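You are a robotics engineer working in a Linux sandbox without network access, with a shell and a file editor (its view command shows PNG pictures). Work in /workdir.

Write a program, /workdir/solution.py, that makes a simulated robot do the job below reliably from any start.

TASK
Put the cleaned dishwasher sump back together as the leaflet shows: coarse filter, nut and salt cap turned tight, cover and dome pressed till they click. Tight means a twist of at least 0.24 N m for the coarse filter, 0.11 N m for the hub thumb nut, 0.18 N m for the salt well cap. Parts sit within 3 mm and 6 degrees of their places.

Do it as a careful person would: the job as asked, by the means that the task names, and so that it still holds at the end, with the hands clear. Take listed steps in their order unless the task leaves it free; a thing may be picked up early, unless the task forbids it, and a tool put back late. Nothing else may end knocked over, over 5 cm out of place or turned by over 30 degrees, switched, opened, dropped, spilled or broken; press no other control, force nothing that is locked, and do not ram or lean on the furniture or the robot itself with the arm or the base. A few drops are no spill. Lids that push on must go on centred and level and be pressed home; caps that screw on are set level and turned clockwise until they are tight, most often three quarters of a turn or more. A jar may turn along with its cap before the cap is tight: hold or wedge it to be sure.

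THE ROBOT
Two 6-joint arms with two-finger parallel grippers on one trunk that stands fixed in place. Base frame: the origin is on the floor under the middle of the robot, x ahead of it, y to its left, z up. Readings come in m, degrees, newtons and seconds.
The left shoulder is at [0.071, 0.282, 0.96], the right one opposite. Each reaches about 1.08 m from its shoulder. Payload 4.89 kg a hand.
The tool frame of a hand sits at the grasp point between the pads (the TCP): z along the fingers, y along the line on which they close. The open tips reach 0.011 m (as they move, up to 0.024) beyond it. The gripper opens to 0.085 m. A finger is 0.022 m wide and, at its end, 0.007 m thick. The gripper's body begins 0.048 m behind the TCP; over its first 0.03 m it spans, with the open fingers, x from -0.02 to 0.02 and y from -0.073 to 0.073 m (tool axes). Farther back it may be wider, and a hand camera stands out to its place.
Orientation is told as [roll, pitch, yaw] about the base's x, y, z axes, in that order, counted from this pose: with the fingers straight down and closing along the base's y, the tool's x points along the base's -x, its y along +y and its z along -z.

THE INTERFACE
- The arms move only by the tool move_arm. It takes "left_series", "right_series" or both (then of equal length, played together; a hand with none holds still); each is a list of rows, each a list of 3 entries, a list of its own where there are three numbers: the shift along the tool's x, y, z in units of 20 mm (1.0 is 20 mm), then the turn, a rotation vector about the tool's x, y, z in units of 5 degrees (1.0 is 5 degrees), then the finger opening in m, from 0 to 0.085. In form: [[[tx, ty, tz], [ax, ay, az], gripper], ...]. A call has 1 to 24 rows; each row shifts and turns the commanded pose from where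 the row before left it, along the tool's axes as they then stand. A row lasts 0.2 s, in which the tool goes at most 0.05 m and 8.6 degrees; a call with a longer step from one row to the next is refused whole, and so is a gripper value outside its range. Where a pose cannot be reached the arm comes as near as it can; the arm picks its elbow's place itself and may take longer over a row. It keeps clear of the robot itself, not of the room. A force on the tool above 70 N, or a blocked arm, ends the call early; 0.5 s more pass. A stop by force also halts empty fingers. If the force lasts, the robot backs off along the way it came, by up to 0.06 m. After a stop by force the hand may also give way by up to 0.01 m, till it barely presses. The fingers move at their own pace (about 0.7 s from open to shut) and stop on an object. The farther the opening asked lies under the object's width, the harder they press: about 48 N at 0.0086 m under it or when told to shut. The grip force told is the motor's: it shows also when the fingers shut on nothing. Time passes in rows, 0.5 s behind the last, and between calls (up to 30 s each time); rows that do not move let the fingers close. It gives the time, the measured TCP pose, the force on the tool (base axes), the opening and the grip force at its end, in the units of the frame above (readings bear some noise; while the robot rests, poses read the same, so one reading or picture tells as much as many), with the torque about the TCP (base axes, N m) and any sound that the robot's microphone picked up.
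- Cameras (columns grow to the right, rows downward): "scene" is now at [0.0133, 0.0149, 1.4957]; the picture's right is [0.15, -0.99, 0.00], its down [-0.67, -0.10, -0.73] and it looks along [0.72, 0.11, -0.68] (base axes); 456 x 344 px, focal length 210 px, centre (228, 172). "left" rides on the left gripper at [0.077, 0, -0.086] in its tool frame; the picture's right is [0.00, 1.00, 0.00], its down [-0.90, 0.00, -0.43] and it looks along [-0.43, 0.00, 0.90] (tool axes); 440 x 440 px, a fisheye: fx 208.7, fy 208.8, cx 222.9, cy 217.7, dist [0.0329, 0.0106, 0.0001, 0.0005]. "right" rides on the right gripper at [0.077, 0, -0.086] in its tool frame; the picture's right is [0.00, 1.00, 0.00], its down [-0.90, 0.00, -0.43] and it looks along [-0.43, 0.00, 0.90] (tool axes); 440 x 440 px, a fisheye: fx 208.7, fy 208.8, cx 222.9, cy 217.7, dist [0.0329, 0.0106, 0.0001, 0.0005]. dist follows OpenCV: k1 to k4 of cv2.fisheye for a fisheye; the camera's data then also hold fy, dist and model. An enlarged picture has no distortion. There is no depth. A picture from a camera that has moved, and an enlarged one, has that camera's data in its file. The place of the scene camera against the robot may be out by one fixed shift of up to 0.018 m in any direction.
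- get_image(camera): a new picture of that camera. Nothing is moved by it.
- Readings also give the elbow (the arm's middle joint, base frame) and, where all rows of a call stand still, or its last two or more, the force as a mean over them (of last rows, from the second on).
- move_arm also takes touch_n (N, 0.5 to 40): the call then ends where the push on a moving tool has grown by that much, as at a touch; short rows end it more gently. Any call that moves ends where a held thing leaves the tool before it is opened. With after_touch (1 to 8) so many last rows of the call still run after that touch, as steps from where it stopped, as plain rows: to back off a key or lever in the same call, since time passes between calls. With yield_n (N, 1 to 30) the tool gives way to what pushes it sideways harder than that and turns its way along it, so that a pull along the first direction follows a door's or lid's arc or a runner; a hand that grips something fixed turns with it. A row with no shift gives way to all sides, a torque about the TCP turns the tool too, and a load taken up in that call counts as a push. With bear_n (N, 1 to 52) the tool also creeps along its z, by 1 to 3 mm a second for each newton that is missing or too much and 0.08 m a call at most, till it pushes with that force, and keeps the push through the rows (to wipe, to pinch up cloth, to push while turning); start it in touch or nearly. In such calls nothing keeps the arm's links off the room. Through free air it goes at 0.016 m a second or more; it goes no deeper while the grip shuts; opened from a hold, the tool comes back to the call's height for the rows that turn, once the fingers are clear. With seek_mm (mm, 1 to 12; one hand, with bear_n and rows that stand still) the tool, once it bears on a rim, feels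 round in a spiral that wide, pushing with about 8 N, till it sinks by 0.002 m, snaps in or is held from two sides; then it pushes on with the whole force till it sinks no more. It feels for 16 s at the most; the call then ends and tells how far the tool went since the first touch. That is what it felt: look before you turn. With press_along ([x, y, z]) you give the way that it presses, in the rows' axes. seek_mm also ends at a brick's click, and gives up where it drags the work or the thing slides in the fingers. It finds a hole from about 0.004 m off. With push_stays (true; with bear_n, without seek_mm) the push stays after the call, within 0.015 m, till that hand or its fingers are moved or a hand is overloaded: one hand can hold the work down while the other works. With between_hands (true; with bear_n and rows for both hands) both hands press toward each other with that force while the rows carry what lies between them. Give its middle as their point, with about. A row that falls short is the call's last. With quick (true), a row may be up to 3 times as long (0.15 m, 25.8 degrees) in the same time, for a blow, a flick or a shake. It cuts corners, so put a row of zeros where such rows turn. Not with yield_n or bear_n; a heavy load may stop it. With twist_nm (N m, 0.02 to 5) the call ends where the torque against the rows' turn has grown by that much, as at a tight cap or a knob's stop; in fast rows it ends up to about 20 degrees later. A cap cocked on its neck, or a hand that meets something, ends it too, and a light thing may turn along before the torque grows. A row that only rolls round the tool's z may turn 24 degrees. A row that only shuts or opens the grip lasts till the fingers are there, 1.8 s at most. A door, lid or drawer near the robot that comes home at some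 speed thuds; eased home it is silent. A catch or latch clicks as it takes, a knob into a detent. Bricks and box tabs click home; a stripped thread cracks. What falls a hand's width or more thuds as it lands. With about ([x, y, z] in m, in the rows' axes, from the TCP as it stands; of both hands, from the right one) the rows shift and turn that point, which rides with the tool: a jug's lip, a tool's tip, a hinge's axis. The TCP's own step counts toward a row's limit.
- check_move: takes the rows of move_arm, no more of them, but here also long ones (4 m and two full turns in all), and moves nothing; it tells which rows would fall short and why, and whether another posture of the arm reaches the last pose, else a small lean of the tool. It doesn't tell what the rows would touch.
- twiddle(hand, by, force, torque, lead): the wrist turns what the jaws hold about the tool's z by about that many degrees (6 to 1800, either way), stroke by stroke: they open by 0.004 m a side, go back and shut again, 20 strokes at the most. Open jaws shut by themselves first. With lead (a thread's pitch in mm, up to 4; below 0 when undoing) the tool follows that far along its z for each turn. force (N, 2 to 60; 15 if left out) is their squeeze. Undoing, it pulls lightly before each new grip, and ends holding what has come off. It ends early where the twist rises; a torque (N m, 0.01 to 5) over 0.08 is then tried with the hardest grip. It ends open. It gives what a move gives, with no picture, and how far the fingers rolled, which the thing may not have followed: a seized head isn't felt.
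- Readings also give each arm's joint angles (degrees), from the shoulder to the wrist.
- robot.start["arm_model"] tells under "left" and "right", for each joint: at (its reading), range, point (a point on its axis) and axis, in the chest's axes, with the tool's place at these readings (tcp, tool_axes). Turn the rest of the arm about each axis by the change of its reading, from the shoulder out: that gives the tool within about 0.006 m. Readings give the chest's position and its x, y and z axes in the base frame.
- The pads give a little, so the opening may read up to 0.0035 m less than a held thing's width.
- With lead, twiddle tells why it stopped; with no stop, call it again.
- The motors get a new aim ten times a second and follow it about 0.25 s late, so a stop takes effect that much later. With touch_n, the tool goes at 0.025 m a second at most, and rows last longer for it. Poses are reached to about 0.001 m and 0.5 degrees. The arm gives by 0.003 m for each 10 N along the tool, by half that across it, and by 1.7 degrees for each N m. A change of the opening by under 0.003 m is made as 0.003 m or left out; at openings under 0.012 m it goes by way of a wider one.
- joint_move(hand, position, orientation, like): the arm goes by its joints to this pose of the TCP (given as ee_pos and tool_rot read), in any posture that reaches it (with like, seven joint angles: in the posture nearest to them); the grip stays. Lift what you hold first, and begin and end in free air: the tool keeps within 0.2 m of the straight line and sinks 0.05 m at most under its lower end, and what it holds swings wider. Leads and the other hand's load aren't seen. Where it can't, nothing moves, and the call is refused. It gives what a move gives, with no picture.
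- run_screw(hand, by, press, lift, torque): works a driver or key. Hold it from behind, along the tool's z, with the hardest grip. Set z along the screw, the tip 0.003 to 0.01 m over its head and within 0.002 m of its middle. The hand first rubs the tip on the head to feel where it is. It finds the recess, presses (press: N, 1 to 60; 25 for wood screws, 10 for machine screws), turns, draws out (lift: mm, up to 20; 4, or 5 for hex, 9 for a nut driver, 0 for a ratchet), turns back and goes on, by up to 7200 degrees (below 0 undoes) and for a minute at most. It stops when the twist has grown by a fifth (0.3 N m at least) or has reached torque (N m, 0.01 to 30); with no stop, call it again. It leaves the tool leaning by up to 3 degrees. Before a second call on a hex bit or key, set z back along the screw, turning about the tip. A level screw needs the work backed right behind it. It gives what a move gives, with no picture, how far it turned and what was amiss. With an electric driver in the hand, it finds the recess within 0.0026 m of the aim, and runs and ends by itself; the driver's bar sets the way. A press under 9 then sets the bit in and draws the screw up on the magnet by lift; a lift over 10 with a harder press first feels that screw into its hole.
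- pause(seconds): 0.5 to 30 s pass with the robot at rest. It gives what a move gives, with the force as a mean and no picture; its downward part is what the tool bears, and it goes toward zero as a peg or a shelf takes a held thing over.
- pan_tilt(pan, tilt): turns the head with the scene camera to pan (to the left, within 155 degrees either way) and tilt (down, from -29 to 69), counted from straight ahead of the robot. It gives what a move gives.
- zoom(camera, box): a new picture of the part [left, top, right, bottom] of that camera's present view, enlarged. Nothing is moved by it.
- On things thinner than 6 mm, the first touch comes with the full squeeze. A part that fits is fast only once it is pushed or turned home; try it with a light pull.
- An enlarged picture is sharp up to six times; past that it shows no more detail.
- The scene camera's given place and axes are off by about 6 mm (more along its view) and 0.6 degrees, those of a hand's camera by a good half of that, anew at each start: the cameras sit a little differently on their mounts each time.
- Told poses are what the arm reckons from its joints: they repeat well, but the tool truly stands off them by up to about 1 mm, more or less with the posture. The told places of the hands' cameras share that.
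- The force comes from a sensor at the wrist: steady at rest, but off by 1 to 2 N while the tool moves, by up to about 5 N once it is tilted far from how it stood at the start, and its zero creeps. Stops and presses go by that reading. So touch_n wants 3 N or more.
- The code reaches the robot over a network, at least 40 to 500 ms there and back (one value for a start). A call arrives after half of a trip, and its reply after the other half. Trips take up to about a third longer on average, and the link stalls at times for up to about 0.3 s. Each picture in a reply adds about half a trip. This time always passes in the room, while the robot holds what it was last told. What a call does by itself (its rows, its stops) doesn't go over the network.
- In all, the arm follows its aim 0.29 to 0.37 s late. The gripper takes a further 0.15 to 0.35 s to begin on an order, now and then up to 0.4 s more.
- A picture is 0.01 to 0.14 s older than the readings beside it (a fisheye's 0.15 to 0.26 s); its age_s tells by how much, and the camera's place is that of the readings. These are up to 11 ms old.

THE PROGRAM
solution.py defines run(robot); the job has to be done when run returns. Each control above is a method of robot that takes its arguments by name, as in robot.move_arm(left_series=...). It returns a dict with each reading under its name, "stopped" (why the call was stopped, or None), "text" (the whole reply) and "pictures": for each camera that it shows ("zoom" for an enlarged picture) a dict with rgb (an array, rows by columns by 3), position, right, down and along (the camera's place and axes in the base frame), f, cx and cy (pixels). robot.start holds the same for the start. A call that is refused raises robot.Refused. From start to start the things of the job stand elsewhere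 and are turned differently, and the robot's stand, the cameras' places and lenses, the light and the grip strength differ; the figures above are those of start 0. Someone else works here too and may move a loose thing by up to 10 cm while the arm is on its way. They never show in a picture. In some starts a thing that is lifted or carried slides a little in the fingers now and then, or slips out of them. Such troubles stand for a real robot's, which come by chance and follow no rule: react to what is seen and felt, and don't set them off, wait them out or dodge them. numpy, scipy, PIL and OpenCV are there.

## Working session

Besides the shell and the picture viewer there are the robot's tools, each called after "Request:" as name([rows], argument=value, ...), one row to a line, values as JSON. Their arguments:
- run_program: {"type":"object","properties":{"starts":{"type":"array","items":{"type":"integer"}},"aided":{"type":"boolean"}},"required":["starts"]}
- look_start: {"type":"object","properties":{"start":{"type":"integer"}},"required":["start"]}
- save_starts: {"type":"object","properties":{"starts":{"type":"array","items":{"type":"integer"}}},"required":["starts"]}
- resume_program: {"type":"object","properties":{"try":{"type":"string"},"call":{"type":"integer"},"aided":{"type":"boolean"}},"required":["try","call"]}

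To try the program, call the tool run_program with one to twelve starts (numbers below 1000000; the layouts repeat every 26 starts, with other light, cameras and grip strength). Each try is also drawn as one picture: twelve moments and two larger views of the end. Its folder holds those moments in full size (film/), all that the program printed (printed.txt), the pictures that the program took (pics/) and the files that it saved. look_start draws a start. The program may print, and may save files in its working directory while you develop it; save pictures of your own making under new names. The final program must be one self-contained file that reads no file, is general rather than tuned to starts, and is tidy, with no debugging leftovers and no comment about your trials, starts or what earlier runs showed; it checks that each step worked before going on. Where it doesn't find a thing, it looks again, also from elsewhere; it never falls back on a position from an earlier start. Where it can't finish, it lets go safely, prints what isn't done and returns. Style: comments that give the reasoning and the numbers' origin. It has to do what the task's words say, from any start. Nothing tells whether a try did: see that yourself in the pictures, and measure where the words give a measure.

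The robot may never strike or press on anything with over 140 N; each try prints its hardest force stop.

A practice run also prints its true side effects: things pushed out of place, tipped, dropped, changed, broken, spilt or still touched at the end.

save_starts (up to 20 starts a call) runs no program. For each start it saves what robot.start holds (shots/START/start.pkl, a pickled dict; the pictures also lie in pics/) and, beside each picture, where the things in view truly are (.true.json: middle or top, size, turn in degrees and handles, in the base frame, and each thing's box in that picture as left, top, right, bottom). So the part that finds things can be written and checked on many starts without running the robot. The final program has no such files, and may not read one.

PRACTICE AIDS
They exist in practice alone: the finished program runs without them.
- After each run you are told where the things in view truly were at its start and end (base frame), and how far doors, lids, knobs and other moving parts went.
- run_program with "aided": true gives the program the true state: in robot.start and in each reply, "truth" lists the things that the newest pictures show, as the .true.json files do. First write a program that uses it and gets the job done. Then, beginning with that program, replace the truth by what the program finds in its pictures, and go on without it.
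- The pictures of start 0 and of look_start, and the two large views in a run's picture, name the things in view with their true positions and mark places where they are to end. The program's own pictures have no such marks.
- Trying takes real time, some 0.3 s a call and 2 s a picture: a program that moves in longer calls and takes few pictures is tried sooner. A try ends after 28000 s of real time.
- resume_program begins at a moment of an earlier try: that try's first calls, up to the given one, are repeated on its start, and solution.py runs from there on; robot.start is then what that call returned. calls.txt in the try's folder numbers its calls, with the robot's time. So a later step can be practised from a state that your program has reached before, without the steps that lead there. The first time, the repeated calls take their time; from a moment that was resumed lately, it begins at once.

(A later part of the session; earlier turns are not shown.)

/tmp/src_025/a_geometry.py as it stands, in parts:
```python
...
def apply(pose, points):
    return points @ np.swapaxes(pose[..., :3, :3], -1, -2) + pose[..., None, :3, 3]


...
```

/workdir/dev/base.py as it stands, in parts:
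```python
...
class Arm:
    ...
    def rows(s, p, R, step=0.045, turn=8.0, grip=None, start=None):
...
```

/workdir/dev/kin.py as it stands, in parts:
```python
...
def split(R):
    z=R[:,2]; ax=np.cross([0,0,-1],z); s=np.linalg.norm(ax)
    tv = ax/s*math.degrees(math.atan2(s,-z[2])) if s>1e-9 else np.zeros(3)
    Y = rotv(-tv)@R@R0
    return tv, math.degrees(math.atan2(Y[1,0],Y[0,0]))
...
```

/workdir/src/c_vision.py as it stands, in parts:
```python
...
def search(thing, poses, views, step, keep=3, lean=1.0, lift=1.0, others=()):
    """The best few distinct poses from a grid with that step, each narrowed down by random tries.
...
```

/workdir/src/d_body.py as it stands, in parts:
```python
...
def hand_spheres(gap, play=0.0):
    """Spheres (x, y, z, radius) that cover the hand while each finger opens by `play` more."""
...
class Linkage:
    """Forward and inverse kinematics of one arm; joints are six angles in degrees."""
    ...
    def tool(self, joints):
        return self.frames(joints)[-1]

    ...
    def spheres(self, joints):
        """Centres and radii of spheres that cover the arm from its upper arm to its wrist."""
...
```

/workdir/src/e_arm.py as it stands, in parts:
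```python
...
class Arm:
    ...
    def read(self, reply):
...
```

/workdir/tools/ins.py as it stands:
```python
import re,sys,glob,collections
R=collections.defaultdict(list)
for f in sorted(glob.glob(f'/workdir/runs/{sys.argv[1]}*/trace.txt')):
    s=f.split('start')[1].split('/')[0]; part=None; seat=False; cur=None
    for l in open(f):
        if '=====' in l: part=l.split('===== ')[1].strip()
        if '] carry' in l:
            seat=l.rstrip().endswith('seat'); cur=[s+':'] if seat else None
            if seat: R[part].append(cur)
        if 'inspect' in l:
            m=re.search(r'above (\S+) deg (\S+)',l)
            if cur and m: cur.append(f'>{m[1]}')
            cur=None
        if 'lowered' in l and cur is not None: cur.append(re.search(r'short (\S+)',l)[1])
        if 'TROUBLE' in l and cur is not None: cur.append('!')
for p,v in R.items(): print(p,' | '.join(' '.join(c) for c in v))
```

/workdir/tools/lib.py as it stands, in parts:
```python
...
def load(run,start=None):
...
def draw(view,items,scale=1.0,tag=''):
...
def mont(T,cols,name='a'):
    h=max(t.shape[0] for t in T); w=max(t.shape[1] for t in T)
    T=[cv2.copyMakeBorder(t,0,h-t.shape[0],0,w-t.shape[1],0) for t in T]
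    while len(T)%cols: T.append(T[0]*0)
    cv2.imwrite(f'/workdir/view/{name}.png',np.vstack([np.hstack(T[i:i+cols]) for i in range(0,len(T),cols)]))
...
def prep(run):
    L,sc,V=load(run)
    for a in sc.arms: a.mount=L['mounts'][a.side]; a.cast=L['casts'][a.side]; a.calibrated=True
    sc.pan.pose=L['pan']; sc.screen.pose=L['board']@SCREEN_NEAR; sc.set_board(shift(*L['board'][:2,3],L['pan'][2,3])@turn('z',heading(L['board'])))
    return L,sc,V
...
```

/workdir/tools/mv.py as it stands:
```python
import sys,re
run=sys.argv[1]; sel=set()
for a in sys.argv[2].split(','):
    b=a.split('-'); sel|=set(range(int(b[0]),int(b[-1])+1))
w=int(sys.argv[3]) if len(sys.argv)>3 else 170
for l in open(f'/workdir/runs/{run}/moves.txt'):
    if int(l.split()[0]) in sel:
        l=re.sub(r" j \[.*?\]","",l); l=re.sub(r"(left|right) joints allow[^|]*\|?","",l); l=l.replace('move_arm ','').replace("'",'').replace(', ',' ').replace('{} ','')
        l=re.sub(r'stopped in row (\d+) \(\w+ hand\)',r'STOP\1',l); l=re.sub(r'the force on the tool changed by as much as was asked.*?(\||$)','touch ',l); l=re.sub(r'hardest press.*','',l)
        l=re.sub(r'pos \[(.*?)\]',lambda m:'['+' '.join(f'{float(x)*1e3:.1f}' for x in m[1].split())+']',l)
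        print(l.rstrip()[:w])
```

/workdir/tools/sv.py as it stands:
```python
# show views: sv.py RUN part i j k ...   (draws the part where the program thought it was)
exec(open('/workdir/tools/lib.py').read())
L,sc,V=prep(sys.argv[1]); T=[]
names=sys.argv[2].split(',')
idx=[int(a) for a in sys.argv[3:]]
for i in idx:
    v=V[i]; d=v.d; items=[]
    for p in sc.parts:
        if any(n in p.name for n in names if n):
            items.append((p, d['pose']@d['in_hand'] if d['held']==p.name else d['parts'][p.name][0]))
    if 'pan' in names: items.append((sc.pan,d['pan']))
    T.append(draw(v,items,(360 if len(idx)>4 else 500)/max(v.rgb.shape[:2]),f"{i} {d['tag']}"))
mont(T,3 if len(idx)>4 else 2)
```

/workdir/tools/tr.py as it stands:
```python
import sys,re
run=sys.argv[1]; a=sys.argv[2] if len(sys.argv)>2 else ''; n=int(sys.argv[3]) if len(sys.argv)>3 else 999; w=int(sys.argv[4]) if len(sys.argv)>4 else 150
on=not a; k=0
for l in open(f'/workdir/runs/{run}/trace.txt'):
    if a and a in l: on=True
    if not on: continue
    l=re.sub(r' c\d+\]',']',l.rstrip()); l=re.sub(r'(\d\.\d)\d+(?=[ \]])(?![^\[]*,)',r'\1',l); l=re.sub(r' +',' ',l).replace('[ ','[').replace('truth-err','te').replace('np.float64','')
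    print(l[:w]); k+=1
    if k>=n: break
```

View /workdir/view/a.png

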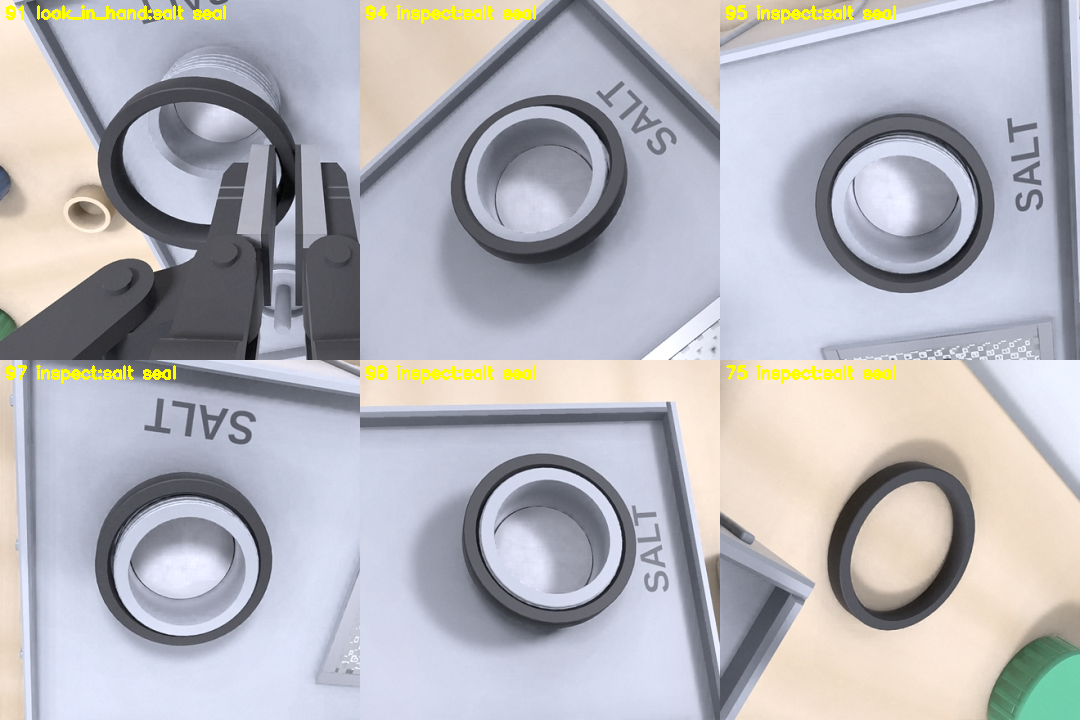

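```bash
cd /workdir; for s in 0 1 3 4 7 10 11 12; do echo s$s $(stat -c %y runs/027_start$s/solution.py | cut -c12-19) $(stat -c %y runs/027_start$s/film.png | cut -c12-19) $(grep -oE "^\[[0-9]+ [0-9]+s v[0-9]+ c[0-9]+\]" runs/027_start$s/trace.txt | tail -1); done; python tools/tr.py 027_start12 "===== coarse" 12 150; grep -E "^(228|229|230|231|257|258|259|286|287|288|289|291) " runs/027_start12/moves.txt | sed -E 's/ F \[.*gap [0-9.]+ [0-9.]+//' | cut -c1-420;  grep -E "^(213|214) " runs/027_start3/moves.txt | sed -E 's/ F \[.*gap [0-9.]+ [0-9.]+//' | cut -c1-420
```

```text
s0 14:48:58 00:00:00 [1006 2400s v271 c538]
s1 14:49:31 00:00:00 [953 1997s v305 c360]
s3 14:48:56 00:00:00 [900 1972s v223 c275]
s4 14:49:23 00:00:00 [967 2369s v303 c619]
s7 14:49:32 00:00:00 [933 2225s v318 c503]
s10 14:48:59 00:00:00 [758 1834s v202 c249]
s11 14:48:59 00:00:00 [792 1844s v188 c220]
s12 14:49:31 00:00:00 [302 670s v82 c119]
[217 485s v66] ===== coarse filter
[221 494s v68] inspect coarse filter True [864.4 308.3 769.9] yaw -54.9 tilt 83.1 te [-0.1 1.3 1.0] ttilt 83 [0.73, 0.73, 0.73, 0.72, 0.37, 0.32, 0.31
[221 494s v68] carry left 6.0 pitch 65 w52 c3.8 tipz 57.7 seat
[230 514s v69] picked, corrected by [-0.4 -0.2 -0.1] gap 0.0 18.7 [0.6]
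[231 519s v69] TROUBLE the left arm did not get through (fell short)
[234 525s v70] in hand [-0.6 0.4 0.3] [0.3 0.0 -0.2] te [0.1 0.6 0.8] ttilt 83 [0.74, 0.74, 0.72, 0.62, 0.73, 0.6]
[238 534s v70] lowered, short -0.2 F [0.6 0.6 1. ]
[245 548s v72] pan [833.3 31.8 749.5] yaw -89.5 tilt 0.0 [0.53, 0.58, 0.5] truth [847. 30. 812.] None
[249 556s v74] inspect coarse filter True [864.4 308.7 769.5] yaw -63.3 tilt 83.1 te [0.2 0.9 -0.3] ttilt 83 [0.68, 0.68, 0.68, 0.68, 0.68, 0.68, 0.3,
[249 556s v74] carry left 6.1 pitch 65 w52 c3.8 tipz 57.7 seat
[258 577s v75] picked, corrected by [0.2 -0.3 0.2] gap 0.0 20.4 [0.7]
[259 581s v75] TROUBLE the left arm did not get through (fell short)
228 move_arm left 5 {} pos [0.8916, 0.249, 0.7903] rot [9.4, 17.9, -59.9] j [8.1, 65.4, 0.0, 41.4, 103.1, 109.8, -52.6]  left joints allow a turn about the tool's z of: [120.0, -220.0]
229 move_arm left 3 {'touch_n': 7} pos [0.8923, 0.2492, 0.7998] rot [9.4, 17.9, -59.9] j [8.1, 65.0, 0.0, 40.7, 102.1, 109.8, -52.7]  left joints allow a turn about the tool's z of: [120.0, -220.0]
230 move_arm left 8 {} pos [0.8917, 0.2487, 0.8735] rot [9.3, 17.9, -59.9] j [8.1, 61.7, 0.0, 36.3, 94.3, 109.8, -52.6]  left joints allow a turn about the tool's z of: [120.0, -220.0]
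231 move_arm left 24 {} pos [0.7842, 0.0433, 0.9283] rot [5.1, -63.8, 39.9] j [33.0, 54.4, 0.0, 68.0, 144.5, 151.6, 62.8]  left hand out of reach, approached as far as the arm can: row 18 (row 18: the arm would meet the robot's body; short by 0.003 m and 1.0 degrees) | left joints allow a turn about the tool's z of: [0.0, 0.0]
257 move_arm left 3 {'touch_n': 7} pos [0.8915, 0.2487, 0.7991] rot [15.3, 17.5, -56.1] j [9.0, 63.2, 0.0, 46.1, 109.0, 113.1, -49.4]  left joints allow a turn about the tool's z of: [120.0, -220.0]
258 move_arm left 8 {} pos [0.8927, 0.2493, 0.8743] rot [15.3, 17.5, -56.6] j [9.0, 59.3, 0.0, 42.4, 101.8, 113.1, -50.0]  left joints allow a turn about the tool's z of: [120.0, -220.0]
259 move_arm left 23 {} pos [0.7896, 0.0411, 0.9399] rot [3.5, -63.9, 40.9] j [32.9, 54.2, 0.0, 66.9, 144.7, 151.4, 61.9]  left hand out of reach, approached as far as the arm can: row 17 (row 17: the arm would meet the robot's body; short by 0.009 m and 4.0 degrees) | left joints allow a turn about the tool's z of: [0.0, 0.0]
286 move_arm left 8 {} pos [0.8985, 0.252, 0.8741] rot [4.4, 17.8, -60.0] j [7.0, 67.0, 0.0, 24.3, 84.0, 106.9, -52.6]  left joints allow a turn about the tool's z of: [120.0, -220.0]
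287 move_arm left 24 {} pos [0.7878, 0.0424, 0.9265] rot [7.3, -63.6, 37.6] j [33.0, 55.0, 0.0, 67.0, 143.8, 151.7, 61.9]  left hand out of reach, approached as far as the arm can: row 19 (row 19: the arm would meet the robot's body; short by 0.009 m and 4.0 degrees) | left joints allow a turn about the tool's z of: [0.0, 0.0]
288 move_arm left 23 {} pos [0.7872, 0.0426, 0.942] rot [7.5, -63.6, 37.4] j [33.0, 53.7, 0.0, 66.9, 142.3, 151.6, 61.9]  left hand out of reach, approached as far as the arm can: row 1 (row 1: the arm would meet the robot's body; short by 0.007 m and 0.0 degrees) | left joints allow a turn about the tool's z of: [0.0, 0.0]
289 move_arm left 24 {'touch_n': 4} pos [0.7877, 0.0418, 0.8918] rot [7.1, -63.8, 37.8] j [33.0, 57.9, 0.0, 67.2, 147.1, 151.8, 62.0] stopped in row 20 (left hand): the force on the tool changed by as much as was asked; the commanded pose now lies on the row's line, as far along as the tool got left joints allow a turn about the tool's z of: [0.0, 0.0] | stopped in row 20 (left hand): the force on the tool changed by
291 move_arm left 14 {} pos [0.7876, 0.0418, 0.8918] rot [7.1, -63.8, 37.8] j [33.0, 57.9, 0.0, 67.2, 147.1, 151.8, 62.0] stopped in row 1 (left hand): the arm was blocked (arm near the robot's body); the commanded pose is now the measured one left hand out of reach, approached as far as the arm can: row 1 (row 1: the arm would meet the robot's body; short by 0.01 m and 1.0 degrees) | left joints allow a turn about t
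213 move_arm left 24 {} pos [0.7881, 0.0463, 0.9216] rot [10.2, -63.4, 34.4] j [32.7, 55.2, 0.0, 67.6, 144.8, 151.6, 60.2]  left hand out of reach, approached as far as the arm can: row 22 (row 22: the arm would meet the robot's body; short by 0.011 m and 5.0 degrees) | left joints allow a turn about the tool's z of: [0.0, 0.0]
214 move_arm left 3 {} pos [0.7882, 0.0465, 0.9215] rot [10.4, -63.4, 34.3] j [32.7, 55.2, 0.0, 67.6, 144.8, 151.6, 60.1]  left joints allow a turn about the tool's z of: [0.0, 0.0]
```

```bash
cd /workdir; stat -c "%y %n" runs/027_start{0,4,12}/trace.txt | cut -c12-19,36-; cat > tools/sc1.py <<'E'
exec(open('/workdir/tools/lib.py').read())
import re
hand=hand_spheres(0.05); hand=hand[hand[:,3]>0.012]; hand=hand[hand[:,2]>-0.13]
R=[]
for f in glob.glob('/workdir/runs/02*/moves.txt'):
    for l in open(f):
        m=re.search(r' (left|right) \d+ .* j \[(.*?)\]',l)
        if not m: continue
        j=np.delete(np.array(eval(m[2])),2); R.append((m[1],j,"robot's body" in l,f.split('/')[3]))
for side in ('left','right'):
    lk=Linkage(side); rows=[r for r in R if r[0]==side]; J=np.array([r[1] for r in rows])
    c,r=lk.spheres(J); h=apply(lk.tool(J),hand[:,:3])
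    d=np.linalg.norm(h[:,:,None]-c[:,None,:-2],axis=-1)-hand[:,3][:,None]-r[:-2]
    g=d.min((1,2)); seen=set()
    for i in np.argsort(g):
        key=(rows[i][3],tuple(np.round(J[i,3:]/4)))
        if key in seen: continue
        seen.add(key)
        if len(seen)<9 or rows[i][2]: print(side,rows[i][3],J[i],rows[i][2],round(g[i]*1e3,1),np.unravel_index(d[i].argmin(),d[i].shape))
print(hand*1e3)
E
python tools/sc1.py | sed 's/np.int64//g' | head -24
```

```text
15:37:41 runs/027_start0/trace.txt
15:36:47 runs/027_start4/trace.txt
15:02:14 runs/027_start12/trace.txt
left 027_start10 [  9.1  44.2  81.6  96.8 144.8 -55.5] False -11.7 ((14), (17))
left 027_start10 [  8.9  49.   82.7 102.9 144.4 -55.1] False -11.5 ((14), (17))
left 027_start12 [ 33.   57.9  67.2 147.1 151.8  61.9] True 3.7 ((4), (17))
left 027_start12 [ 33.   57.9  67.2 147.1 151.8  62. ] True 3.7 ((4), (17))
left 027_start3 [ 32.7  55.2  67.6 144.8 151.6  60.1] False 3.8 ((4), (17))
left 027_start12 [ 33.   55.   67.  143.8 151.7  61.9] True 3.9 ((4), (17))
left 027_start12 [ 33.   54.4  68.  144.5 151.6  62.8] True 4.2 ((4), (17))
left 027_start1 [  9.   38.6  86.6 111.1 130.4 -57.4] False 12.4 ((14), (17))
right 025_start4 [ 50.5  57.2  58.1 151.6 131.9 -42.6] False 7.6 ((14), (17))
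right 024_start4 [ 50.5  57.1  58.1 151.5 131.9 -42.2] False 7.7 ((14), (17))
right 023_start4 [ 50.4  57.   58.5 152.1 131.6 -42.8] False 8.2 ((14), (17))
right 027_start4 [ 50.4  57.   57.9 150.8 131.6 -42.2] False 8.3 ((14), (17))
right 022_start4 [  8.6  17.3  46.8 119.1 152.8 -85.8] True 19.8 ((4), (17))
right 027_start0 [ 25.6  39.4  87.2 128.6 126.3 -68.7] False 26.4 ((14), (17))
right 027_start7 [ 31.7  67.1  23.1  79.1 122.4 -48.7] False 27.6 ((14), (17))
right 027_start0 [ 25.4  41.   84.6 127.6 126.5 -71.7] False 28.3 ((14), (17))
[[  -8.     38.    -26.91   13.  ]
 [   8.     38.    -26.91   13.  ]
 [   0.     54.5   -50.     15.  ]
 [   0.     60.    -66.     16.  ]
 [   0.     58.    -82.     18.  ]
 [   0.     24.    -70.     26.  ]
 [  -8.    -38.    -26.91   13.  ]
 [   8.    -38.    -26.91   13.  ]
```

```bash
cd /workdir; grep -n "70 N\|force on the tool was\|above 70\|leant" runs/027_start*/moves.txt | sed -E 's/(left|right) joints allow[^|]*//' | cut -c1-420 | head -6; grep -E "144\.[48], -55" runs/027_start10/moves.txt | cut -c1-260 | head -5; python tools/tr.py 027_start10 "===== fine" 22 140
```

```text
runs/027_start10/moves.txt:291:410 move_arm right 3 {'touch_n': 7} pos [0.835, -0.1471, 0.7812] rot [-0.2, 0.0, 7.2] j [10.1, 57.1, 0.0, 58.3, 115.3, 90.2, 2.8] F [-1.8, 0.6, 4.2] M [-0.01, 0.08, 0.03] gap 0.0 37.9 stopped in row 2 (right hand): the force on the tool passed its limit at 70 N (the readings are from after the stop); the commanded pose is now the measured one | stops so far: 1, the hardest at 70 N | sto
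runs/027_start10/moves.txt:292:411 move_arm right 5 {} pos [0.8349, -0.1472, 0.7815] rot [-0.3, 0.0, 7.2] j [10.1, 57.0, 0.0, 58.4, 115.4, 90.3, 2.8] F [0.2, -0.8, 1.5] M [0.0, 0.09, 0.02] gap 0.0101 0.0  | stops so far: 1, the hardest at 70 N
runs/027_start10/moves.txt:293:412 move_arm right 16 {'touch_n': 10} pos [0.8351, -0.1474, 0.8602] rot [-0.3, -0.1, 7.2] j [10.1, 52.4, 0.0, 55.1, 107.5, 90.3, 2.8] F [0.7, -0.8, 0.0] M [0.11, 0.12, 0.0] gap 0.0101 0.1  | stops so far: 1, the hardest at 70 N
runs/027_start10/moves.txt:294:413 move_arm right 11 {} pos [0.8932, 0.0336, 1.0333] rot [12.5, -19.2, -3.8] j [19.4, 58.3, 0.0, 26.5, 107.2, 85.8, 21.8] F [0.9, 1.7, -0.5] M [-0.23, 0.1, -0.07] gap 0.0101 0.1  | stops so far: 1, the hardest at 70 N
runs/027_start10/moves.txt:295:415 move_arm right 8 {} pos [0.8521, -0.0811, 0.9944] rot [-8.7, -8.7, 12.3] j [16.9, 51.5, 0.0, 39.7, 99.1, 99.4, 4.5] F [1.1, 0.4, 0.8] M [-0.05, 0.19, -0.02] gap 0.0101 0.0  | stops so far: 1, the hardest at 70 N
runs/027_start10/moves.txt:296:417 move_arm right 16 {} pos [0.894, -0.2695, 0.938] rot [-1.7, 25.7, -68.8] j [-5.2, 64.1, 0.0, 20.9, 71.4, 67.9, 60.6] F [-0.2, 1.0, -1.7] M [-0.06, 0.05, 0.02] gap 0.0101 0.0  | stops so far: 1, the hardest at 70 N
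224 move_arm left 12 {} pos [0.6957, 0.3833, 0.8651] rot [1.4, 59.3, -78.3] j [8.9, 44.1, 0.0, 81.6, 96.9, 144.4, -55.1] F [3.1, -1.8, 0.7] M [0.14, 0.17, 0.39] gap 0.0612 0.0  left joints allow a turn about the tool's z of: [120.0, -230.0]
225 move_arm left 12 {'touch_n': 4} pos [0.6955, 0.3835, 0.8065] rot [1.4, 59.3, -78.3] j [8.9, 49.0, 0.0, 82.7, 102.9, 144.4, -55.1] F [2.9, -1.6, 1.0] M [0.09, 0.14, 0.37] gap 0.0612 0.1  left joints allow a turn about the tool's z of: [120.0, -230.0]
226 move_arm left 2 {} pos [0.6955, 0.3835, 0.8067] rot [1.4, 59.3, -78.3] j [8.9, 49.0, 0.0, 82.7, 102.9, 144.4, -55.1] F [2.8, -1.2, 0.7] M [0.09, 0.14, 0.35] gap 0.0612 0.0  left joints allow a turn about the tool's z of: [120.0, -230.0]
228 move_arm left 3 {'touch_n': 4} pos [0.6956, 0.3834, 0.7944] rot [1.4, 59.3, -78.3] j [9.0, 50.1, 0.0, 82.7, 104.0, 144.4, -55.1] F [2.5, -1.9, 0.9] M [0.11, 0.11, 0.31] gap 0.0612 0.0  left joints allow a turn about the tool's z of: [120.0, -230.0]
232 move_arm left 8 {} pos [0.6964, 0.383, 0.8652] rot [0.7, 59.7, -79.4] j [9.1, 44.2, 0.0, 81.6, 96.8, 144.8, -55.5] F [2.5, -1.5, -0.2] M [0.18, 0.12, 0.31] gap 0.052 17.5  left joints allow a turn about the tool's z of: [120.0, -230.0]
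[152 367s v47] ===== fine filter
[156 376s v49] inspect fine filter True [835.6 501.7 766.2] yaw 80.4 tilt 89.6 te [-1.1 0.4 1.4] ttilt 90 [0.35, 0.71, 0.62, 0.38, 0.44, 0.3
[156 376s v49] carry left 5.8 pitch 42 w51 c3.6 tipz 64.8 seat
[165 398s v50] picked, corrected by [-0.4 -0.1 0.1 ] gap 0.0 17.8 [0.7]
[169 407s v51] in hand [-1.1 0.4 0.3] [0.2 0.2 0.1] te [-0.3 0.8 2.2] ttilt 0 [0.72, 0.73, 0.74, 0.62, 0.73, 0.7]
[174 421s v51] lowered, short -0.3 F [2. 1.5 3.6]
[179 430s v52] pan [883.9 79.5 751.3] yaw -89.9 tilt 0.0 [0.49, 0.64, 0.5] truth [897. 80. 812.] None
[183 438s v54] inspect fine filter True [836.2 96.2 759.1] yaw -6.6 tilt 0.1 te [-0.8 0.2 2.3] ttilt 0 beside 1.4 above -0.2 deg 0.1 [0.67, 
[183 438s v54] ===== coarse filter
[187 449s v56] inspect coarse filter False [1112.6 -1.8 759.5 ] yaw 146.7 tilt 29.4 te [413.2 -409.1 15.8] ttilt 83 [0.4, 0.31, 0.3, 0.32, 0
[193 462s v59] cands coarse filter False 0.1 3s [([1109.0, 27.0, 767.0], 81, 0.45), ([1112.0, 1.0, 769.0], 76, 0.39), ([1112.0, 43.0, 778.0]
[197 472s v61] inspect coarse filter False [1123.1 57.8 761.2] yaw -115.0 tilt 81.0 te [420.6 -393.4 -7.3] ttilt 83 [0.39, 0.38, 0.32, 0.39,
[197 472s v61] cands coarse filter True 0.1 1s [([1108.0, 35.0, 783.0], 15, 0.41), ([1107.0, 18.0, 790.0], 34, 0.4), ([1111.0, 43.0, 785.0],
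[201 481s v63] inspect coarse filter False [1110.4 43.7 749.0] yaw -103.2 tilt 15.0 te [419.6 -384.8 8.7] ttilt 83 [0.31, 0.28, 0.32, 0.28, 
[213 504s v69] cands coarse filter False 0.3 6s [([837.0, 94.0, 793.0], 8, 0.73), ([684.0, 432.0, 773.0], 84, 0.61), ([696.0, 409.0, 786.0],
[217 518s v71] inspect coarse filter False [832.7 91.3 758.3] yaw -6.1 tilt 8.0 te [148.7 -325.7 18.8] ttilt 83 beside 3.3 above -17.6 deg 8
[222 535s v73] inspect coarse filter True [681.0 453.7 771.8] yaw -79.2 tilt 83.5 te [-0.8 -0.3 1.7] ttilt 83 [0.39, 0.36, 0.73, 0.43, 0.43,
[222 535s v73] carry left 3.5 pitch 24 w52 c2.0 tipz 53.0 seat
[232 564s v74] picked, corrected by [0.9 0.0 0.1] gap 0.0 17.5 [0.7]
[236 572s v75] in hand [0.7 0.1 0.2] [0.3 -0.0 0.0] te [-1.6 1.2 4.1] ttilt 0 [0.76, 0.77, 0.74, 0.58, 0.47, 0.5]
[241 584s v75] lowered, short 4.7 F [1. -0.2 2.7]
[246 593s v76] pan [883.7 78.9 751.3] yaw -89.7 tilt 0.0 [0.49, 0.66, 0.6] truth [898. 79. 812.] None
```

```bash
cd /workdir; python tools/tr.py 027_start4 "===== spray" 21 165; echo; python tools/tr.py 027_start4 "===== hub" 24 150;  python tools/mv.py 027_start4 899-916 135
```

```text
[575 1309s v144] ===== spray arm
[579 1318s v146] inspect spray arm True [669.8 128.5 749.1 ] yaw 89.8 tilt 0.1 te [-0.1 -1.4 -0.4 ] ttilt 0 [0.38, 0.4, 0.69, 0.72, 0.69, 0.73, 0.69, 0.72, 0.69, 0.7
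[579 1318s v146] carry left 2.7 pitch 24 w40 c2.0 tipz 10.3 seat
[588 1338s v147] picked, corrected by [1.1 -0.6 0.1] gap 0.0 18.1 [0.6]
[590 1339s v148] in hand [1.4 -0.1 0.0] [70.9 0.3 159.6] te [0.0 -0.6 0.8] ttilt 0 [0.28, 0.31, 0.62, 0.6, 0.58, 0.5]
[590 1339s v148] TROUBLE the spray arm has slid too far in the fingers
[592 1341s v149] in hand [1.4 -0.1 0.0] [70.6 0.5 159.7] te [0.0 -0.6 0.8] ttilt 0 [0.62, 0.62, 0.6, 0.6, 0.61, 0.6]
[592 1341s v149] TROUBLE the spray arm has slid too far in the fingers
[598 1359s v150] pan [832.7 127.4 748.9] yaw -90.7 tilt 0.0 [0.63, 0.63, 0.5] truth [845. 129. 812.] None
[602 1365s v152] inspect spray arm True [670.3 127.7 749.7] yaw 94.8 tilt 0.0 te [0.3 -1.2 0.2] ttilt 0 [0.39, 0.39, 0.72, 0.73, 0.72, 0.73, 0.72, 0.73, 0.62, 0.73, 
[602 1365s v152] carry left 2.1 pitch 8 w40 c0.9 tipz 5.3 seat
[611 1386s v153] picked, corrected by [0.1 -0.4 -0.0] gap 0.0 18.0 [0.6]
[613 1387s v154] in hand [-1.2 -0.2 -0.0] [22.5 0.4 170.1] te [0.7 -1.1 0.8] ttilt 0 [0.41, 0.4, 0.61, 0.56, 0.61, 0.5]
[617 1397s v155] in hand [-1.0 0.8 0.3] [23.3 -0.0 169.6] te [0.3 -0.3 -0.5] ttilt 1 [0.59, 0.6, 0.56, 0.59, 0.58, 0.5]
[621 1406s v155] lowered, short 0.1 F [0.7 -0.5 0.6]
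[628 1418s v157] pan [834.4 127.6 748.9] yaw -90.6 tilt 0.0 [0.47, 0.49, 0.4] truth [845. 129. 812.] None
[632 1425s v159] inspect spray arm False [879.4 127.2 847.1] yaw -90.6 tilt 0.0 te [2.4 -0.7 -0.3] ttilt 0 beside 0.0 above 0.0 deg 0.0 [0.41, 0.3, 0.37, 0.27, 0.25,
[638 1437s v162] cands spray arm False 0.1 4s [([751.0, 121.0, 820.0], 0, 0.42)] ([0.877, 0.128, 0.855], 0)
[642 1448s v164] inspect spray arm False [750.6 120.8 812.8 ] yaw 83.9 tilt 0.1 te [-126.3 -7.1 -34.7 ] ttilt 0 beside 129.0 above -34.4 deg 5.5 [0.37, 0.37, 0.43, 0
[642 1448s v164] cands spray arm True 0.1 4s [] ([0.877, 0.128, 0.855], 0)
[654 1473s v170] cands spray arm False 0.3 11s [([879.0, 130.0, 873.0], 6, 0.52), ([750.0, 122.0, 820.0], 0, 0.43), ([1100.0, 318.0, 749.0], 4, 0.42)] ([0.877, 0.128

[884 2192s v285] ===== hub thumb nut
[888 2202s v287] inspect hub thumb nut True [716.5 -141.6 748.8] yaw -16.4 tilt 0.0 te [-0.4 -1.6 -0.1] ttilt 0 [0.82, 0.81, 0.81, 0.8]
[888 2202s v287] carry left 0.8 pitch 0 w32 c0.8 tipz 7.0 seat
[897 2225s v288] picked, corrected by [-0.0 0.4 0.0] gap 0.0 22.2 [0.8]
[900 2230s v289] in hand [-0.1 -0.0 -0.1] [-0.4 -0.2 -14.9] te [0.5 -1.5 -0.2] ttilt 1 [0.76, 0.77, 0.77, 0.77, 0.77, 0.5]
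[904 2236s v289] lowered, short 14.9 F [0. -1.8 0.7]
[906 2242s v289] lowered, short 14.7 F [0.2 -2. 0.8]
[909 2245s v290] in hand [0.2 -0.2 0.7] [-0.4 -0.1 -14.9] te [-0.9 -1.2 0.8] ttilt 0 [0.77, 0.78, 0.79, 0.79, 0.79, 0.6]
[911 2248s v290] lowered, short 20.7 F [-2.6 -1. -21.1]
[912 2250s v290] TROUBLE the hub thumb nut does not go into its seat
[915 2254s v291] in hand [-1.4 -0.2 5.1] [-0.2 -4.6 -14.6] te [0.1 -1.1 0.2] ttilt 3 [0.49, 0.82, 0.82, 0.81, 0.82, 0.7]
[919 2264s v291] lowered, short 0.2 F [-0.8 -1.1 1.8]
[926 2277s v293] pan [840.6 127.6 748.9] yaw -90.9 tilt 0.0 [0.42, 0.51, 0.5] truth [854. 128. 812.] None
[930 2286s v295] inspect hub thumb nut True [716.1 -141.2 748.8] yaw -20.5 tilt 0.0 te [-0.8 -1.2 -0.1] ttilt 0 [0.79, 0.79, 0.8, 0.7]
[930 2286s v295] carry left 0.8 pitch 0 w32 c0.8 tipz 7.0 seat
[939 2308s v296] picked, corrected by [0.1 0.0 0.0] gap 0.0 21.7 [0.7]
[942 2313s v297] in hand [0.9 -0.1 0.8] [-0.2 0.1 -14.9 ] te [0.8 -1.1 0.0] ttilt 1 [0.76, 0.77, 0.77, 0.77, 0.76, 0.4]
[946 2319s v297] lowered, short 12.3 F [0.3 -1.7 1.2]
[948 2326s v297] lowered, short 12.0 F [0.7 -1.3 1.3]
[951 2328s v298] in hand [0.4 -0.0 0.4] [-0.0 -0.2 -14.8] te [0.5 -1.0 -0.4] ttilt 0 [0.75, 0.77, 0.75, 0.76, 0.76, 0.5]
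[953 2332s v298] lowered, short 21.0 F [-2.1 -1.7 -20.5]
[954 2333s v298] TROUBLE the hub thumb nut does not go into its seat
[955 2336s v298] TROUBLE the left arm did not get through (fell short)
[967 2369s v303] TROUBLE the pan is not to be seen
899 left 2 [877.7 126.5 926.7] rot [0.3 -0.3 -15.5] F [-0.5 -2.1 -0.3] M [0.32 -0.07 0.0] gap 0.0316 22.1
901 left 2 [876.0 127.5 925.7] rot [-0.4 0.0 -15.5] F [-0.4 -1.6 0.2] M [0.24 -0.05 0.0] gap 0.0316 22.6
902 left 2 {touch_n: 5.0} [876.5 127.6 918.1] rot [-0.4 0.0 -15.5] F [-0.4 -1.9 0.2] M [0.28 -0.04 0.0] gap 0.0316 22.3
903 left 2 {touch_n: 5.0} [876.5 127.5 912.3] rot [-0.4 0.0 -15.5] F [-0.3 -1.9 0.3] M [0.3 -0.04 0.01] gap 0.0316 22.4
904 left 13 {touch_n: 5.0} [876.9 128.0 908.8] rot [-0.4 0.0 -15.5] F [0.0 -1.8 0.7] M [0.26 0.0 -0.01] gap 0.0316 22.3 STOP5: touch
905 left 3 {seek_mm: 4 bear_n: 8} [876.6 128.1 908.6] rot [-0.5 -0.5 -16.0] F [0.3 -2.5 0.8] M [0.24 0.05 -0.02] gap 0.0316 21.9 STOP3:
906 left 11 {touch_n: 5.0} [876.6 128.1 908.6] rot [-0.5 -0.5 -16.0] F [0.2 -2.0 0.8] M [0.22 0.05 -0.02] gap 0.0316 21.9 STOP3: touch
907 left 4 {touch_n: 7} [876.6 128.1 908.6] rot [-0.5 -0.4 -16.0] F [-1.1 -1.6 -2.4] M [0.24 0.06 0.0] gap 0.0316 22.2 STOP3: touch
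908 left 2 [876.6 128.1 908.6] rot [-0.5 -0.5 -16.0] F [0.0 -2.2 -0.1] M [0.28 0.08 -0.01] gap 0.0316 21.6
910 left 2 [875.9 128.5 915.7] rot [-0.3 0.1 -16.0] F [-2.3 -1.3 -21.8] M [0.37 0.09 -0.04] gap 0.0316 22.4
911 left 1 {touch_n: 5.0} [877.8 127.5 915.5] rot [-0.4 -0.1 -16.0] F [-2.6 -1.0 -21.1] M [0.24 0.11 -0.03] gap 0.0316 21.4
912 left 3 {touch_n: 7} [877.8 127.3 935.0] rot [-0.4 -0.6 -16.0] F [-0.3 -1.5 -0.1] M [0.23 -0.03 0.01] gap 0.0316 21.1
913 left 13 [716.8 -140.8 863.5] rot [-0.3 0.2 -31.1] F [-0.4 -1.6 -0.2] M [0.24 -0.05 0.01] gap 0.0316 21.6
914 left 2 [716.8 -140.8 863.5] rot [-0.3 0.2 -31.1] F [0.0 -1.7 0.0] M [0.26 0.0 0.01] gap 0.0316 21.9
916 left 2 [717.8 -140.5 869.7] rot [-0.5 4.5 -31.1] F [-0.5 -1.7 -0.2] M [0.26 -0.05 -0.01] gap 0.0316 20.7
```

```bash
cd /workdir; python tools/ins.py 027 | grep -E "coarse|cap|nut|dome|cover|ring" | cut -c1-260; python tools/tr.py 027_start3 "===== hub" 12 150; python tools/mv.py 027_start3 853-862 135; python tools/tr.py 027_start11 "===== hub" 22 120 | grep -E "lowered|inspect"; python - <<'E'
import pickle
for r in ('027_start3','027_start11','027_start4'):
    L=pickle.load(open(f'/workdir/runs/{r}/log.pkl','rb')); o=[]
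    for i,d in enumerate(L['views']):
        t=d['truth'].get('hub thumb nut')
        if t and t['centre'][2]>0.8 and 'nut' in d['tag']: o.append((i,t['foot_top_z'][0],t['tilt'],t['yaw']))
    print(r,o)
E
python tools/sv.py 027_start3 none 216 217 218 219 220 221
```

```text
pump cover 0: 2.4 >1.3 | 1: 2.0 >1.6 | 10: 0.8 >0.9 | 11: 1.5 >1.1 | 12: ! | 12: 1.3 >1.4 | 3: 2.1 >0.5 | 4: 1.3 >0.9 | 7: 0.7 >0.9
coarse filter 0: 3.9 >3.9 | 1: 4.0 >3.8 | 10: 4.7 >2.9 | 11: 3.4 >3.2 | 12: ! -0.2 | 12: ! -0.1 | 12: ! ! ! ! ! ! ! ! ! ! ! ! | 3: ! 0.2 | 3: 33.8 4.0 >3.4 | 4: 3.4 >3.3 | 7: 3.1 >3.4
salt well cap 0: 6.9 >6.4 | 1: 7.0 >5.6 | 10: 7.4 >6.7 | 11: 8.7 2.4 >5.9 | 3: 7.9 >6.6 | 4: 5.8 >6.0 | 7: 6.6 >5.5
float dome 0: 1.5 >2.2 | 0: 3.2 >1.7 | 1: 2.6 >0.9 | 10: 5.2 2.1 >1.0 | 11: 1.1 >0.8 | 3: 2.6 >1.1 | 4: 1.3 >0.7 | 7: 1.2 >1.8
bearing ring 0: 0.6 >-0.8 | 1: 30.4 -3.8 >0.0 | 1: 34.8 -2.9 >0.0 | 10: -0.4 >-0.1 | 11: 31.1 -4.8 >-1.2 | 11: 36.4 -0.8 >0.0 | 3: 33.4 -3.2 >0.0 | 4: 24.5 -2.3 >-0.3 | 7: -0.6 >-0.1
hub thumb nut 11: 12.9 12.8 12.9 12.7 ! 0.3 | 11: 14.3 13.7 30.1 ! | 3: 13.1 10.2 8.2 >13.5 | 3: ! >13.9 | 3: ! | 4: 14.9 14.7 20.7 ! 0.2 | 4: 12.3 12.0 21.0 ! ! !
[836 1822s v209] ===== hub thumb nut
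[840 1829s v211] inspect hub thumb nut True [679.1 -242.2 749.9] yaw -7.0 tilt 0.0 te [-0.8 -2.2 0.9] ttilt 0 [0.82, 0.81, 0.82, 0.8]
[840 1829s v211] carry left 0.9 pitch 8 w32 c0.9 tipz 7.3 seat
[850 1852s v212] picked, corrected by [-0.0 0.1 0.0] gap 0.0 21.0 [0.7]
[853 1857s v213] in hand [-0.2 -0.2 0.8] [-4.0 -0.3 -29.5] te [-0.0 -2. 0.9] ttilt 0 [0.76, 0.77, 0.77, 0.75, 0.76, 0.7]
[857 1862s v213] lowered, short 13.1 F [2.3 0.8 -1.1]
[861 1883s v213] lowered, short 10.2 F [2.6 1. 1.2]
[863 1902s v213] lowered, short 8.2 F [0.5 0.7 0.9]
[870 1913s v215] pan [833. 26.2 749.5] yaw -89.7 tilt 0.0 [0.49, 0.48, 0.4] truth [844. 29. 812.] None
[874 1921s v217] inspect hub thumb nut True [876.6 27.2 877.0] yaw 10.2 tilt 0.0 te [-0.3 -2.7 1.0] ttilt 0 beside 1.5 above 13.5 deg 0.0 [0.79, 0.76,
[874 1921s v217] carry left 0.9 pitch 8 w32 c0.9 tipz 7.3 seat
[882 1939s v218] TROUBLE the hub thumb nut does not come free
854 left 2 [874.6 27.5 924.5] rot [0.4 -8.0 -15.4] F [0.1 0.9 0.7] M [-0.15 0.06 -0.01] gap 0.0315 20.5
855 left 2 {touch_n: 5.0} [874.8 27.4 919.4] rot [0.4 -8.0 -15.4] F [-0.1 1.1 0.6] M [-0.18 0.06 0.0] gap 0.0315 20.5
856 left 2 {touch_n: 5.0} [874.6 28.3 911.0] rot [0.4 -8.0 -15.4] F [-0.3 1.2 0.8] M [-0.19 0.03 -0.02] gap 0.0315 20.7
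857 left 12 {touch_n: 5.0} [875.1 28.1 906.5] rot [0.4 -8.2 -15.4] F [2.3 0.8 -1.1] M [-0.24 -0.11 -0.01] gap 0.0315 21.0 STOP4: touch
858 left 3 {seek_mm: 4 bear_n: 8} [877.6 27.3 903.6] rot [0.1 -7.5 -17.3] F [9.5 -2.8 5.4] M [-0.09 -0.2 -0.04] gap 0.0315 20.9   the l
859 left 2 [877.5 27.3 903.6] rot [0.1 -7.6 -17.3] F [9.7 -2.4 4.5] M [-0.12 -0.16 -0.04] gap 0.0315 20.4
860 left 2 [877.5 27.3 903.6] rot [0.1 -7.6 -17.3] F [9.7 -2.6 2.8] M [-0.13 -0.22 -0.04] gap 0.0315 20.7
861 left 9 {touch_n: 5.0} [877.5 27.3 903.6] rot [0.1 -7.5 -17.4] F [2.6 1.0 1.2] M [-0.14 -0.13 -0.03] gap 0.0315 20.2 STOP4: touch
862 left 3 {seek_mm: 4 bear_n: 8} [877.7 27.9 901.6] rot [-0.6 -5.9 -19.8] F [15.6 -4.8 1.3] M [-0.2 -0.19 0.01] gap 0.0315 19.5   the 
[719 1680s v177] inspect hub thumb nut True [876.0 -192.4 750.4] yaw -14.0 tilt 0.0 te [0.0 -0.4 1.4] ttilt 0 [0.81, 0.8
[736 1715s v179] lowered, short 12.9 F [3.7 0.9 -0.1]
[739 1724s v179] lowered, short 12.8 F [0.7 0.7 1.7]
[746 1733s v180] lowered, short 12.9 F [3.1 1.3 -0.3]
[748 1741s v180] lowered, short 12.7 F [0.7 1.9 0.9]
[756 1756s v181] lowered, short 0.3 F [1.1 1.3 2.2]
[767 1782s v185] inspect hub thumb nut True [875.8 -192.8 750.4] yaw -9.7 tilt 0.0 te [-0.1 0.1 1.4] ttilt 0 [0.8, 0.79,
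[784 1817s v187] lowered, short 14.3 F [0.6 1.4 1.2]
[786 1836s v187] lowered, short 13.7 F [-3. 1.5 1.5]
[791 1843s v188] lowered, short 30.1 F [4.1 -0.2 -14.9]
027_start3 [(212, 0.894, 0, -68.0), (213, 0.876, 0, -65.0), (214, 0.876, 0, -65.0), (215, 0.876, 0, -65.0), (216, 0.876, 0, -65.0), (217, 0.876, 0, -65.0), (218, 0.876, 0, -65.0), (219, 0.876, 0, -65.0), (220, 0.876, 0, -65.0), (221, 0.876, 0, -65.0), (222, 0.876, 0, -65.0)]
027_start11 [(178, 0.895, 0, -28.0), (179, 0.876, 0, -28.0), (180, 0.834, 1, -43.0), (186, 0.896, 1, -20.0), (187, 0.876, 0, -31.0)]
027_start4 [(288, 0.896, 1, 37.0), (289, 0.876, 0, 36.0), (290, 0.826, 3, 21.0), (296, 0.894, 1, 41.0), (297, 0.876, 0, 40.0), (298, 0.863, 0, 13.0), (299, 0.863, 0, 13.0), (300, 0.863, 0, 13.0), (301, 0.863, 0, 13.0), (302, 0.863, 0, 13.0)]
```

View /workdir/view/a.png

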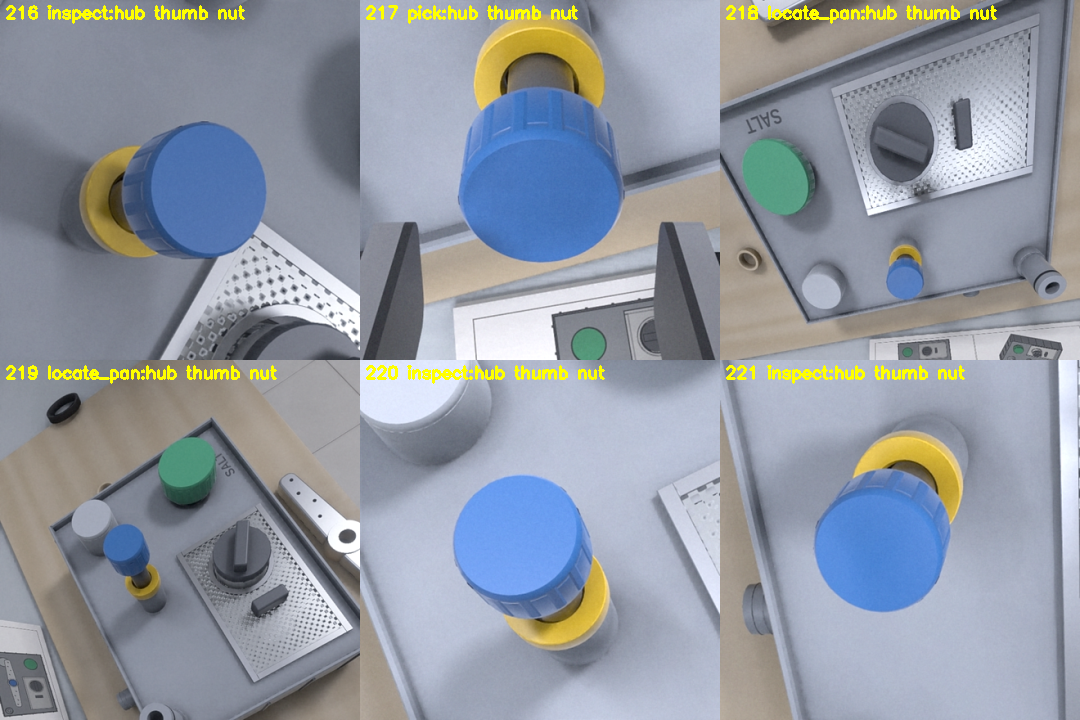

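```bash
cd /workdir; python tools/mv.py 027_start4 953-956 330; python tools/tr.py 027_start1 "===== bearing" 13 175; python tools/tr.py 027_start7 "===== fine" 4 215; cat > tools/sv2.py <<'E'
# sv2.py RUN:part:i,j ...  views of several runs, part drawn where it was thought to be
exec(open('/workdir/tools/lib.py').read())
T=[]
for a in sys.argv[1:]:
    run,name,idx=a.split(':'); L,sc,V=prep(run)
    for i in map(int,idx.split(',')):
        v=V[i]; d=v.d
        items=[(p,d['pose']@d['in_hand'] if d['held']==p.name else d['parts'][p.name][0]) for p in sc.parts if name in p.name]
        T.append(draw(v,items,360/440,f"{run[-7:]} {i} {d['tag']}"))
mont(T,3)
E
grep -n "inspect bearing ring False" runs/027_start1/trace.txt | head -1 | cut -c1-30;  grep -n "inspect fine filter" runs/027_start7/trace.txt | head -1 | cut -c1-30
```

```text
953 left 1 {touch_n: 5.0} [886.3 127.7 915.5] rot [0.0 0.0 -16.1] F [-2.1 -1.7 -20.5] M [0.35 -0.02 0.0] gap 0.0316 20.2
954 left 3 {touch_n: 7} [887.0 128.1 925.6] rot [0.0 -0.3 -16.1] F [-1.7 -1.3 -22.4] M [0.35 -0.05 -0.02] gap 0.0316 19.8
955 left 12 [722.9 -136.6 892.4] rot [0.8 -1.0 -35.1] F [9.4 11.3 21.9] M [0.5 -0.1 0.02] gap 0.0316 19.8
956 left 24 {touch_n: 4} [725.2 -137.3 891.9] rot [0.7 -1.6 -35.1] F [-0.4 -1.5 1.1] M [0.24 -0.04 0.0] gap 0.0313 18.3 STOP4: touch
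[582 1268s v149] ===== bearing ring
[586 1277s v151] inspect bearing ring True [748.9 -195.9 750.3 ] yaw -8.5 tilt 0.0 te [0.9 -0.9 1.3] ttilt 0 [0.82, 0.82, 0.82, 0.8]
[586 1277s v151] carry left 3.5 pitch 8 w32 c2.0 tipz 3.1 seat
[597 1304s v152] picked, corrected by [1.2 -0.0 0.1] gap 0.0 20.5 [0.8]
[600 1308s v153] in hand [-0.5 0.2 -0.3] [-3.9 -0.1 -29.7] te [1.9 -0.5 1.9] ttilt 0 [0.85, 0.84, 0.85, 0.86, 0.85, 0.8]
[604 1314s v153] lowered, short 30.4 F [-0.3 2.7 -1.2]
[608 1337s v153] lowered, short -3.8 F [-3.3 -0.7 6.1]
[617 1353s v155] pan [837.1 30.0 750.7] yaw -89.7 tilt 0.0 [0.52, 0.56, 0.5] truth [848. 29. 812.] None
[621 1360s v157] inspect bearing ring False [882.1 30.3 840.8] yaw -14.7 tilt 0.0 te [1.1 1.3 1.9] ttilt 0 beside 0.0 above 0.0 deg 0.0 [0.85, 0.8]
[627 1371s v160] cands bearing ring False 0.1 2s [] ([0.881, 0.029, 0.843], 0)
[627 1371s v160] cands bearing ring True 0.1 1s [([873.0, 35.0, 858.0], 87, 0.46)] ([0.881, 0.029, 0.843], 0)
[631 1380s v162] inspect bearing ring False [869.5 36.9 857.5] yaw -26.5 tilt 87.1 te [-8.0 5.7 14.7] ttilt 0 beside 10.2 above 12.9 deg 87.1 [0.43, 0.39, 0.84, 0.85, 0.33, 0.
[643 1399s v168] cands bearing ring False 0.3 1s [([880.0, 34.0, 880.0], 17, 0.39)] ([0.881, 0.029, 0.843], 0)
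[157 368s v48] ===== fine filter
[169 389s v54] cands fine filter False 0.3 8s [([1106.0, -169.0, 764.0], 89, 0.48), ([1107.0, -119.0, 765.0], 88, 0.47), ([1107.0, -119.0, 766.0], 92, 0.43)] ([0.654, 0.413, 0.782], 0)
[173 404s v56] inspect fine filter False [1105.3 -136.0 763.2] yaw -84.0 tilt 89.2 te [451.9 -582.1 -18.3] ttilt 0 [0.21, 0.16, 0.21, 0.24, 0.18, 0.16, 0.18, 0.15, 0.16, 0.21, 0.15, 0.14, 0.18, 0.1]
[177 412s v58] inspect fine filter False [1110.4 -151.6 763.7] yaw 101.8 tilt 88.5 te [452.7 -531.6 -17.3] ttilt 0 [0.18, 0.14, 0.29, 0.31, 0.35, 0.23, 0.25, 0.12, 0.42, 0.4, 0.32, 0.38, 0.34, 0.3]
151:[621 1360s v157 c210] insp
50:[173 404s v56 c91] inspect 
```

```bash
cd /workdir; python tools/sv2.py 027_start4:spray:157,158,145 027_start4:none:157,158,154; python tools/tr.py 027_start0 "===== spray" 14 165
```

```text
[754 1673s v161] ===== spray arm
[758 1681s v163] inspect spray arm True [720.2 129.4 750.2] yaw 90.0 tilt 0.1 te [0.2 -0.5 0.7] ttilt 0 [0.37, 0.35, 0.76, 0.75, 0.75, 0.74, 0.75, 0.75, 0.75, 0.74, 
[758 1681s v163] carry left 1.1 pitch 0 w40 c0.8 tipz 5.0 seat
[767 1701s v164] picked, corrected by [0.4 -0.7 0.0] gap 0.0 18.6 [0.7]
[769 1702s v165] in hand [0.1 -0.2 -1.5 ] [-3.3 0.7 171.7] te [0.8 -0.2 2.4] ttilt 0 [0.3, 0.31, 0.69, 0.66, 0.69, 0.6]
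[773 1712s v166] in hand [0.6 0.1 -1.0] [-2.4 1.2 171.5] te [0.9 0.1 1.9] ttilt 2 [0.62, 0.66, 0.66, 0.58, 0.66, 0.6]
[777 1719s v166] lowered, short 23.4 F [4.2 -0.9 -1.4]
[781 1742s v166] lowered, short -5.0 F [0.5 -0.7 3.8]
[784 1746s v167] in hand [-4.2 0.3 -3.2] [-10.5 -0.7 168.0] te [0.4 4.4 -3.4] ttilt 0 [0.31, 0.39, 0.6, 0.6, 0.6, 0.5]
[788 1752s v167] lowered, short 25.3 F [0.3 -1. -0.7]
[790 1761s v167] lowered, short 15.8 F [-0.5 0.5 0.6]
[792 1769s v167] lowered, short 14.3 F [1. -0.9 0.6]
[794 1774s v167] lowered, short 14.1 F [0.6 -0.9 0.4]
[795 1776s v167] TROUBLE the spray arm does not go into its seat
```

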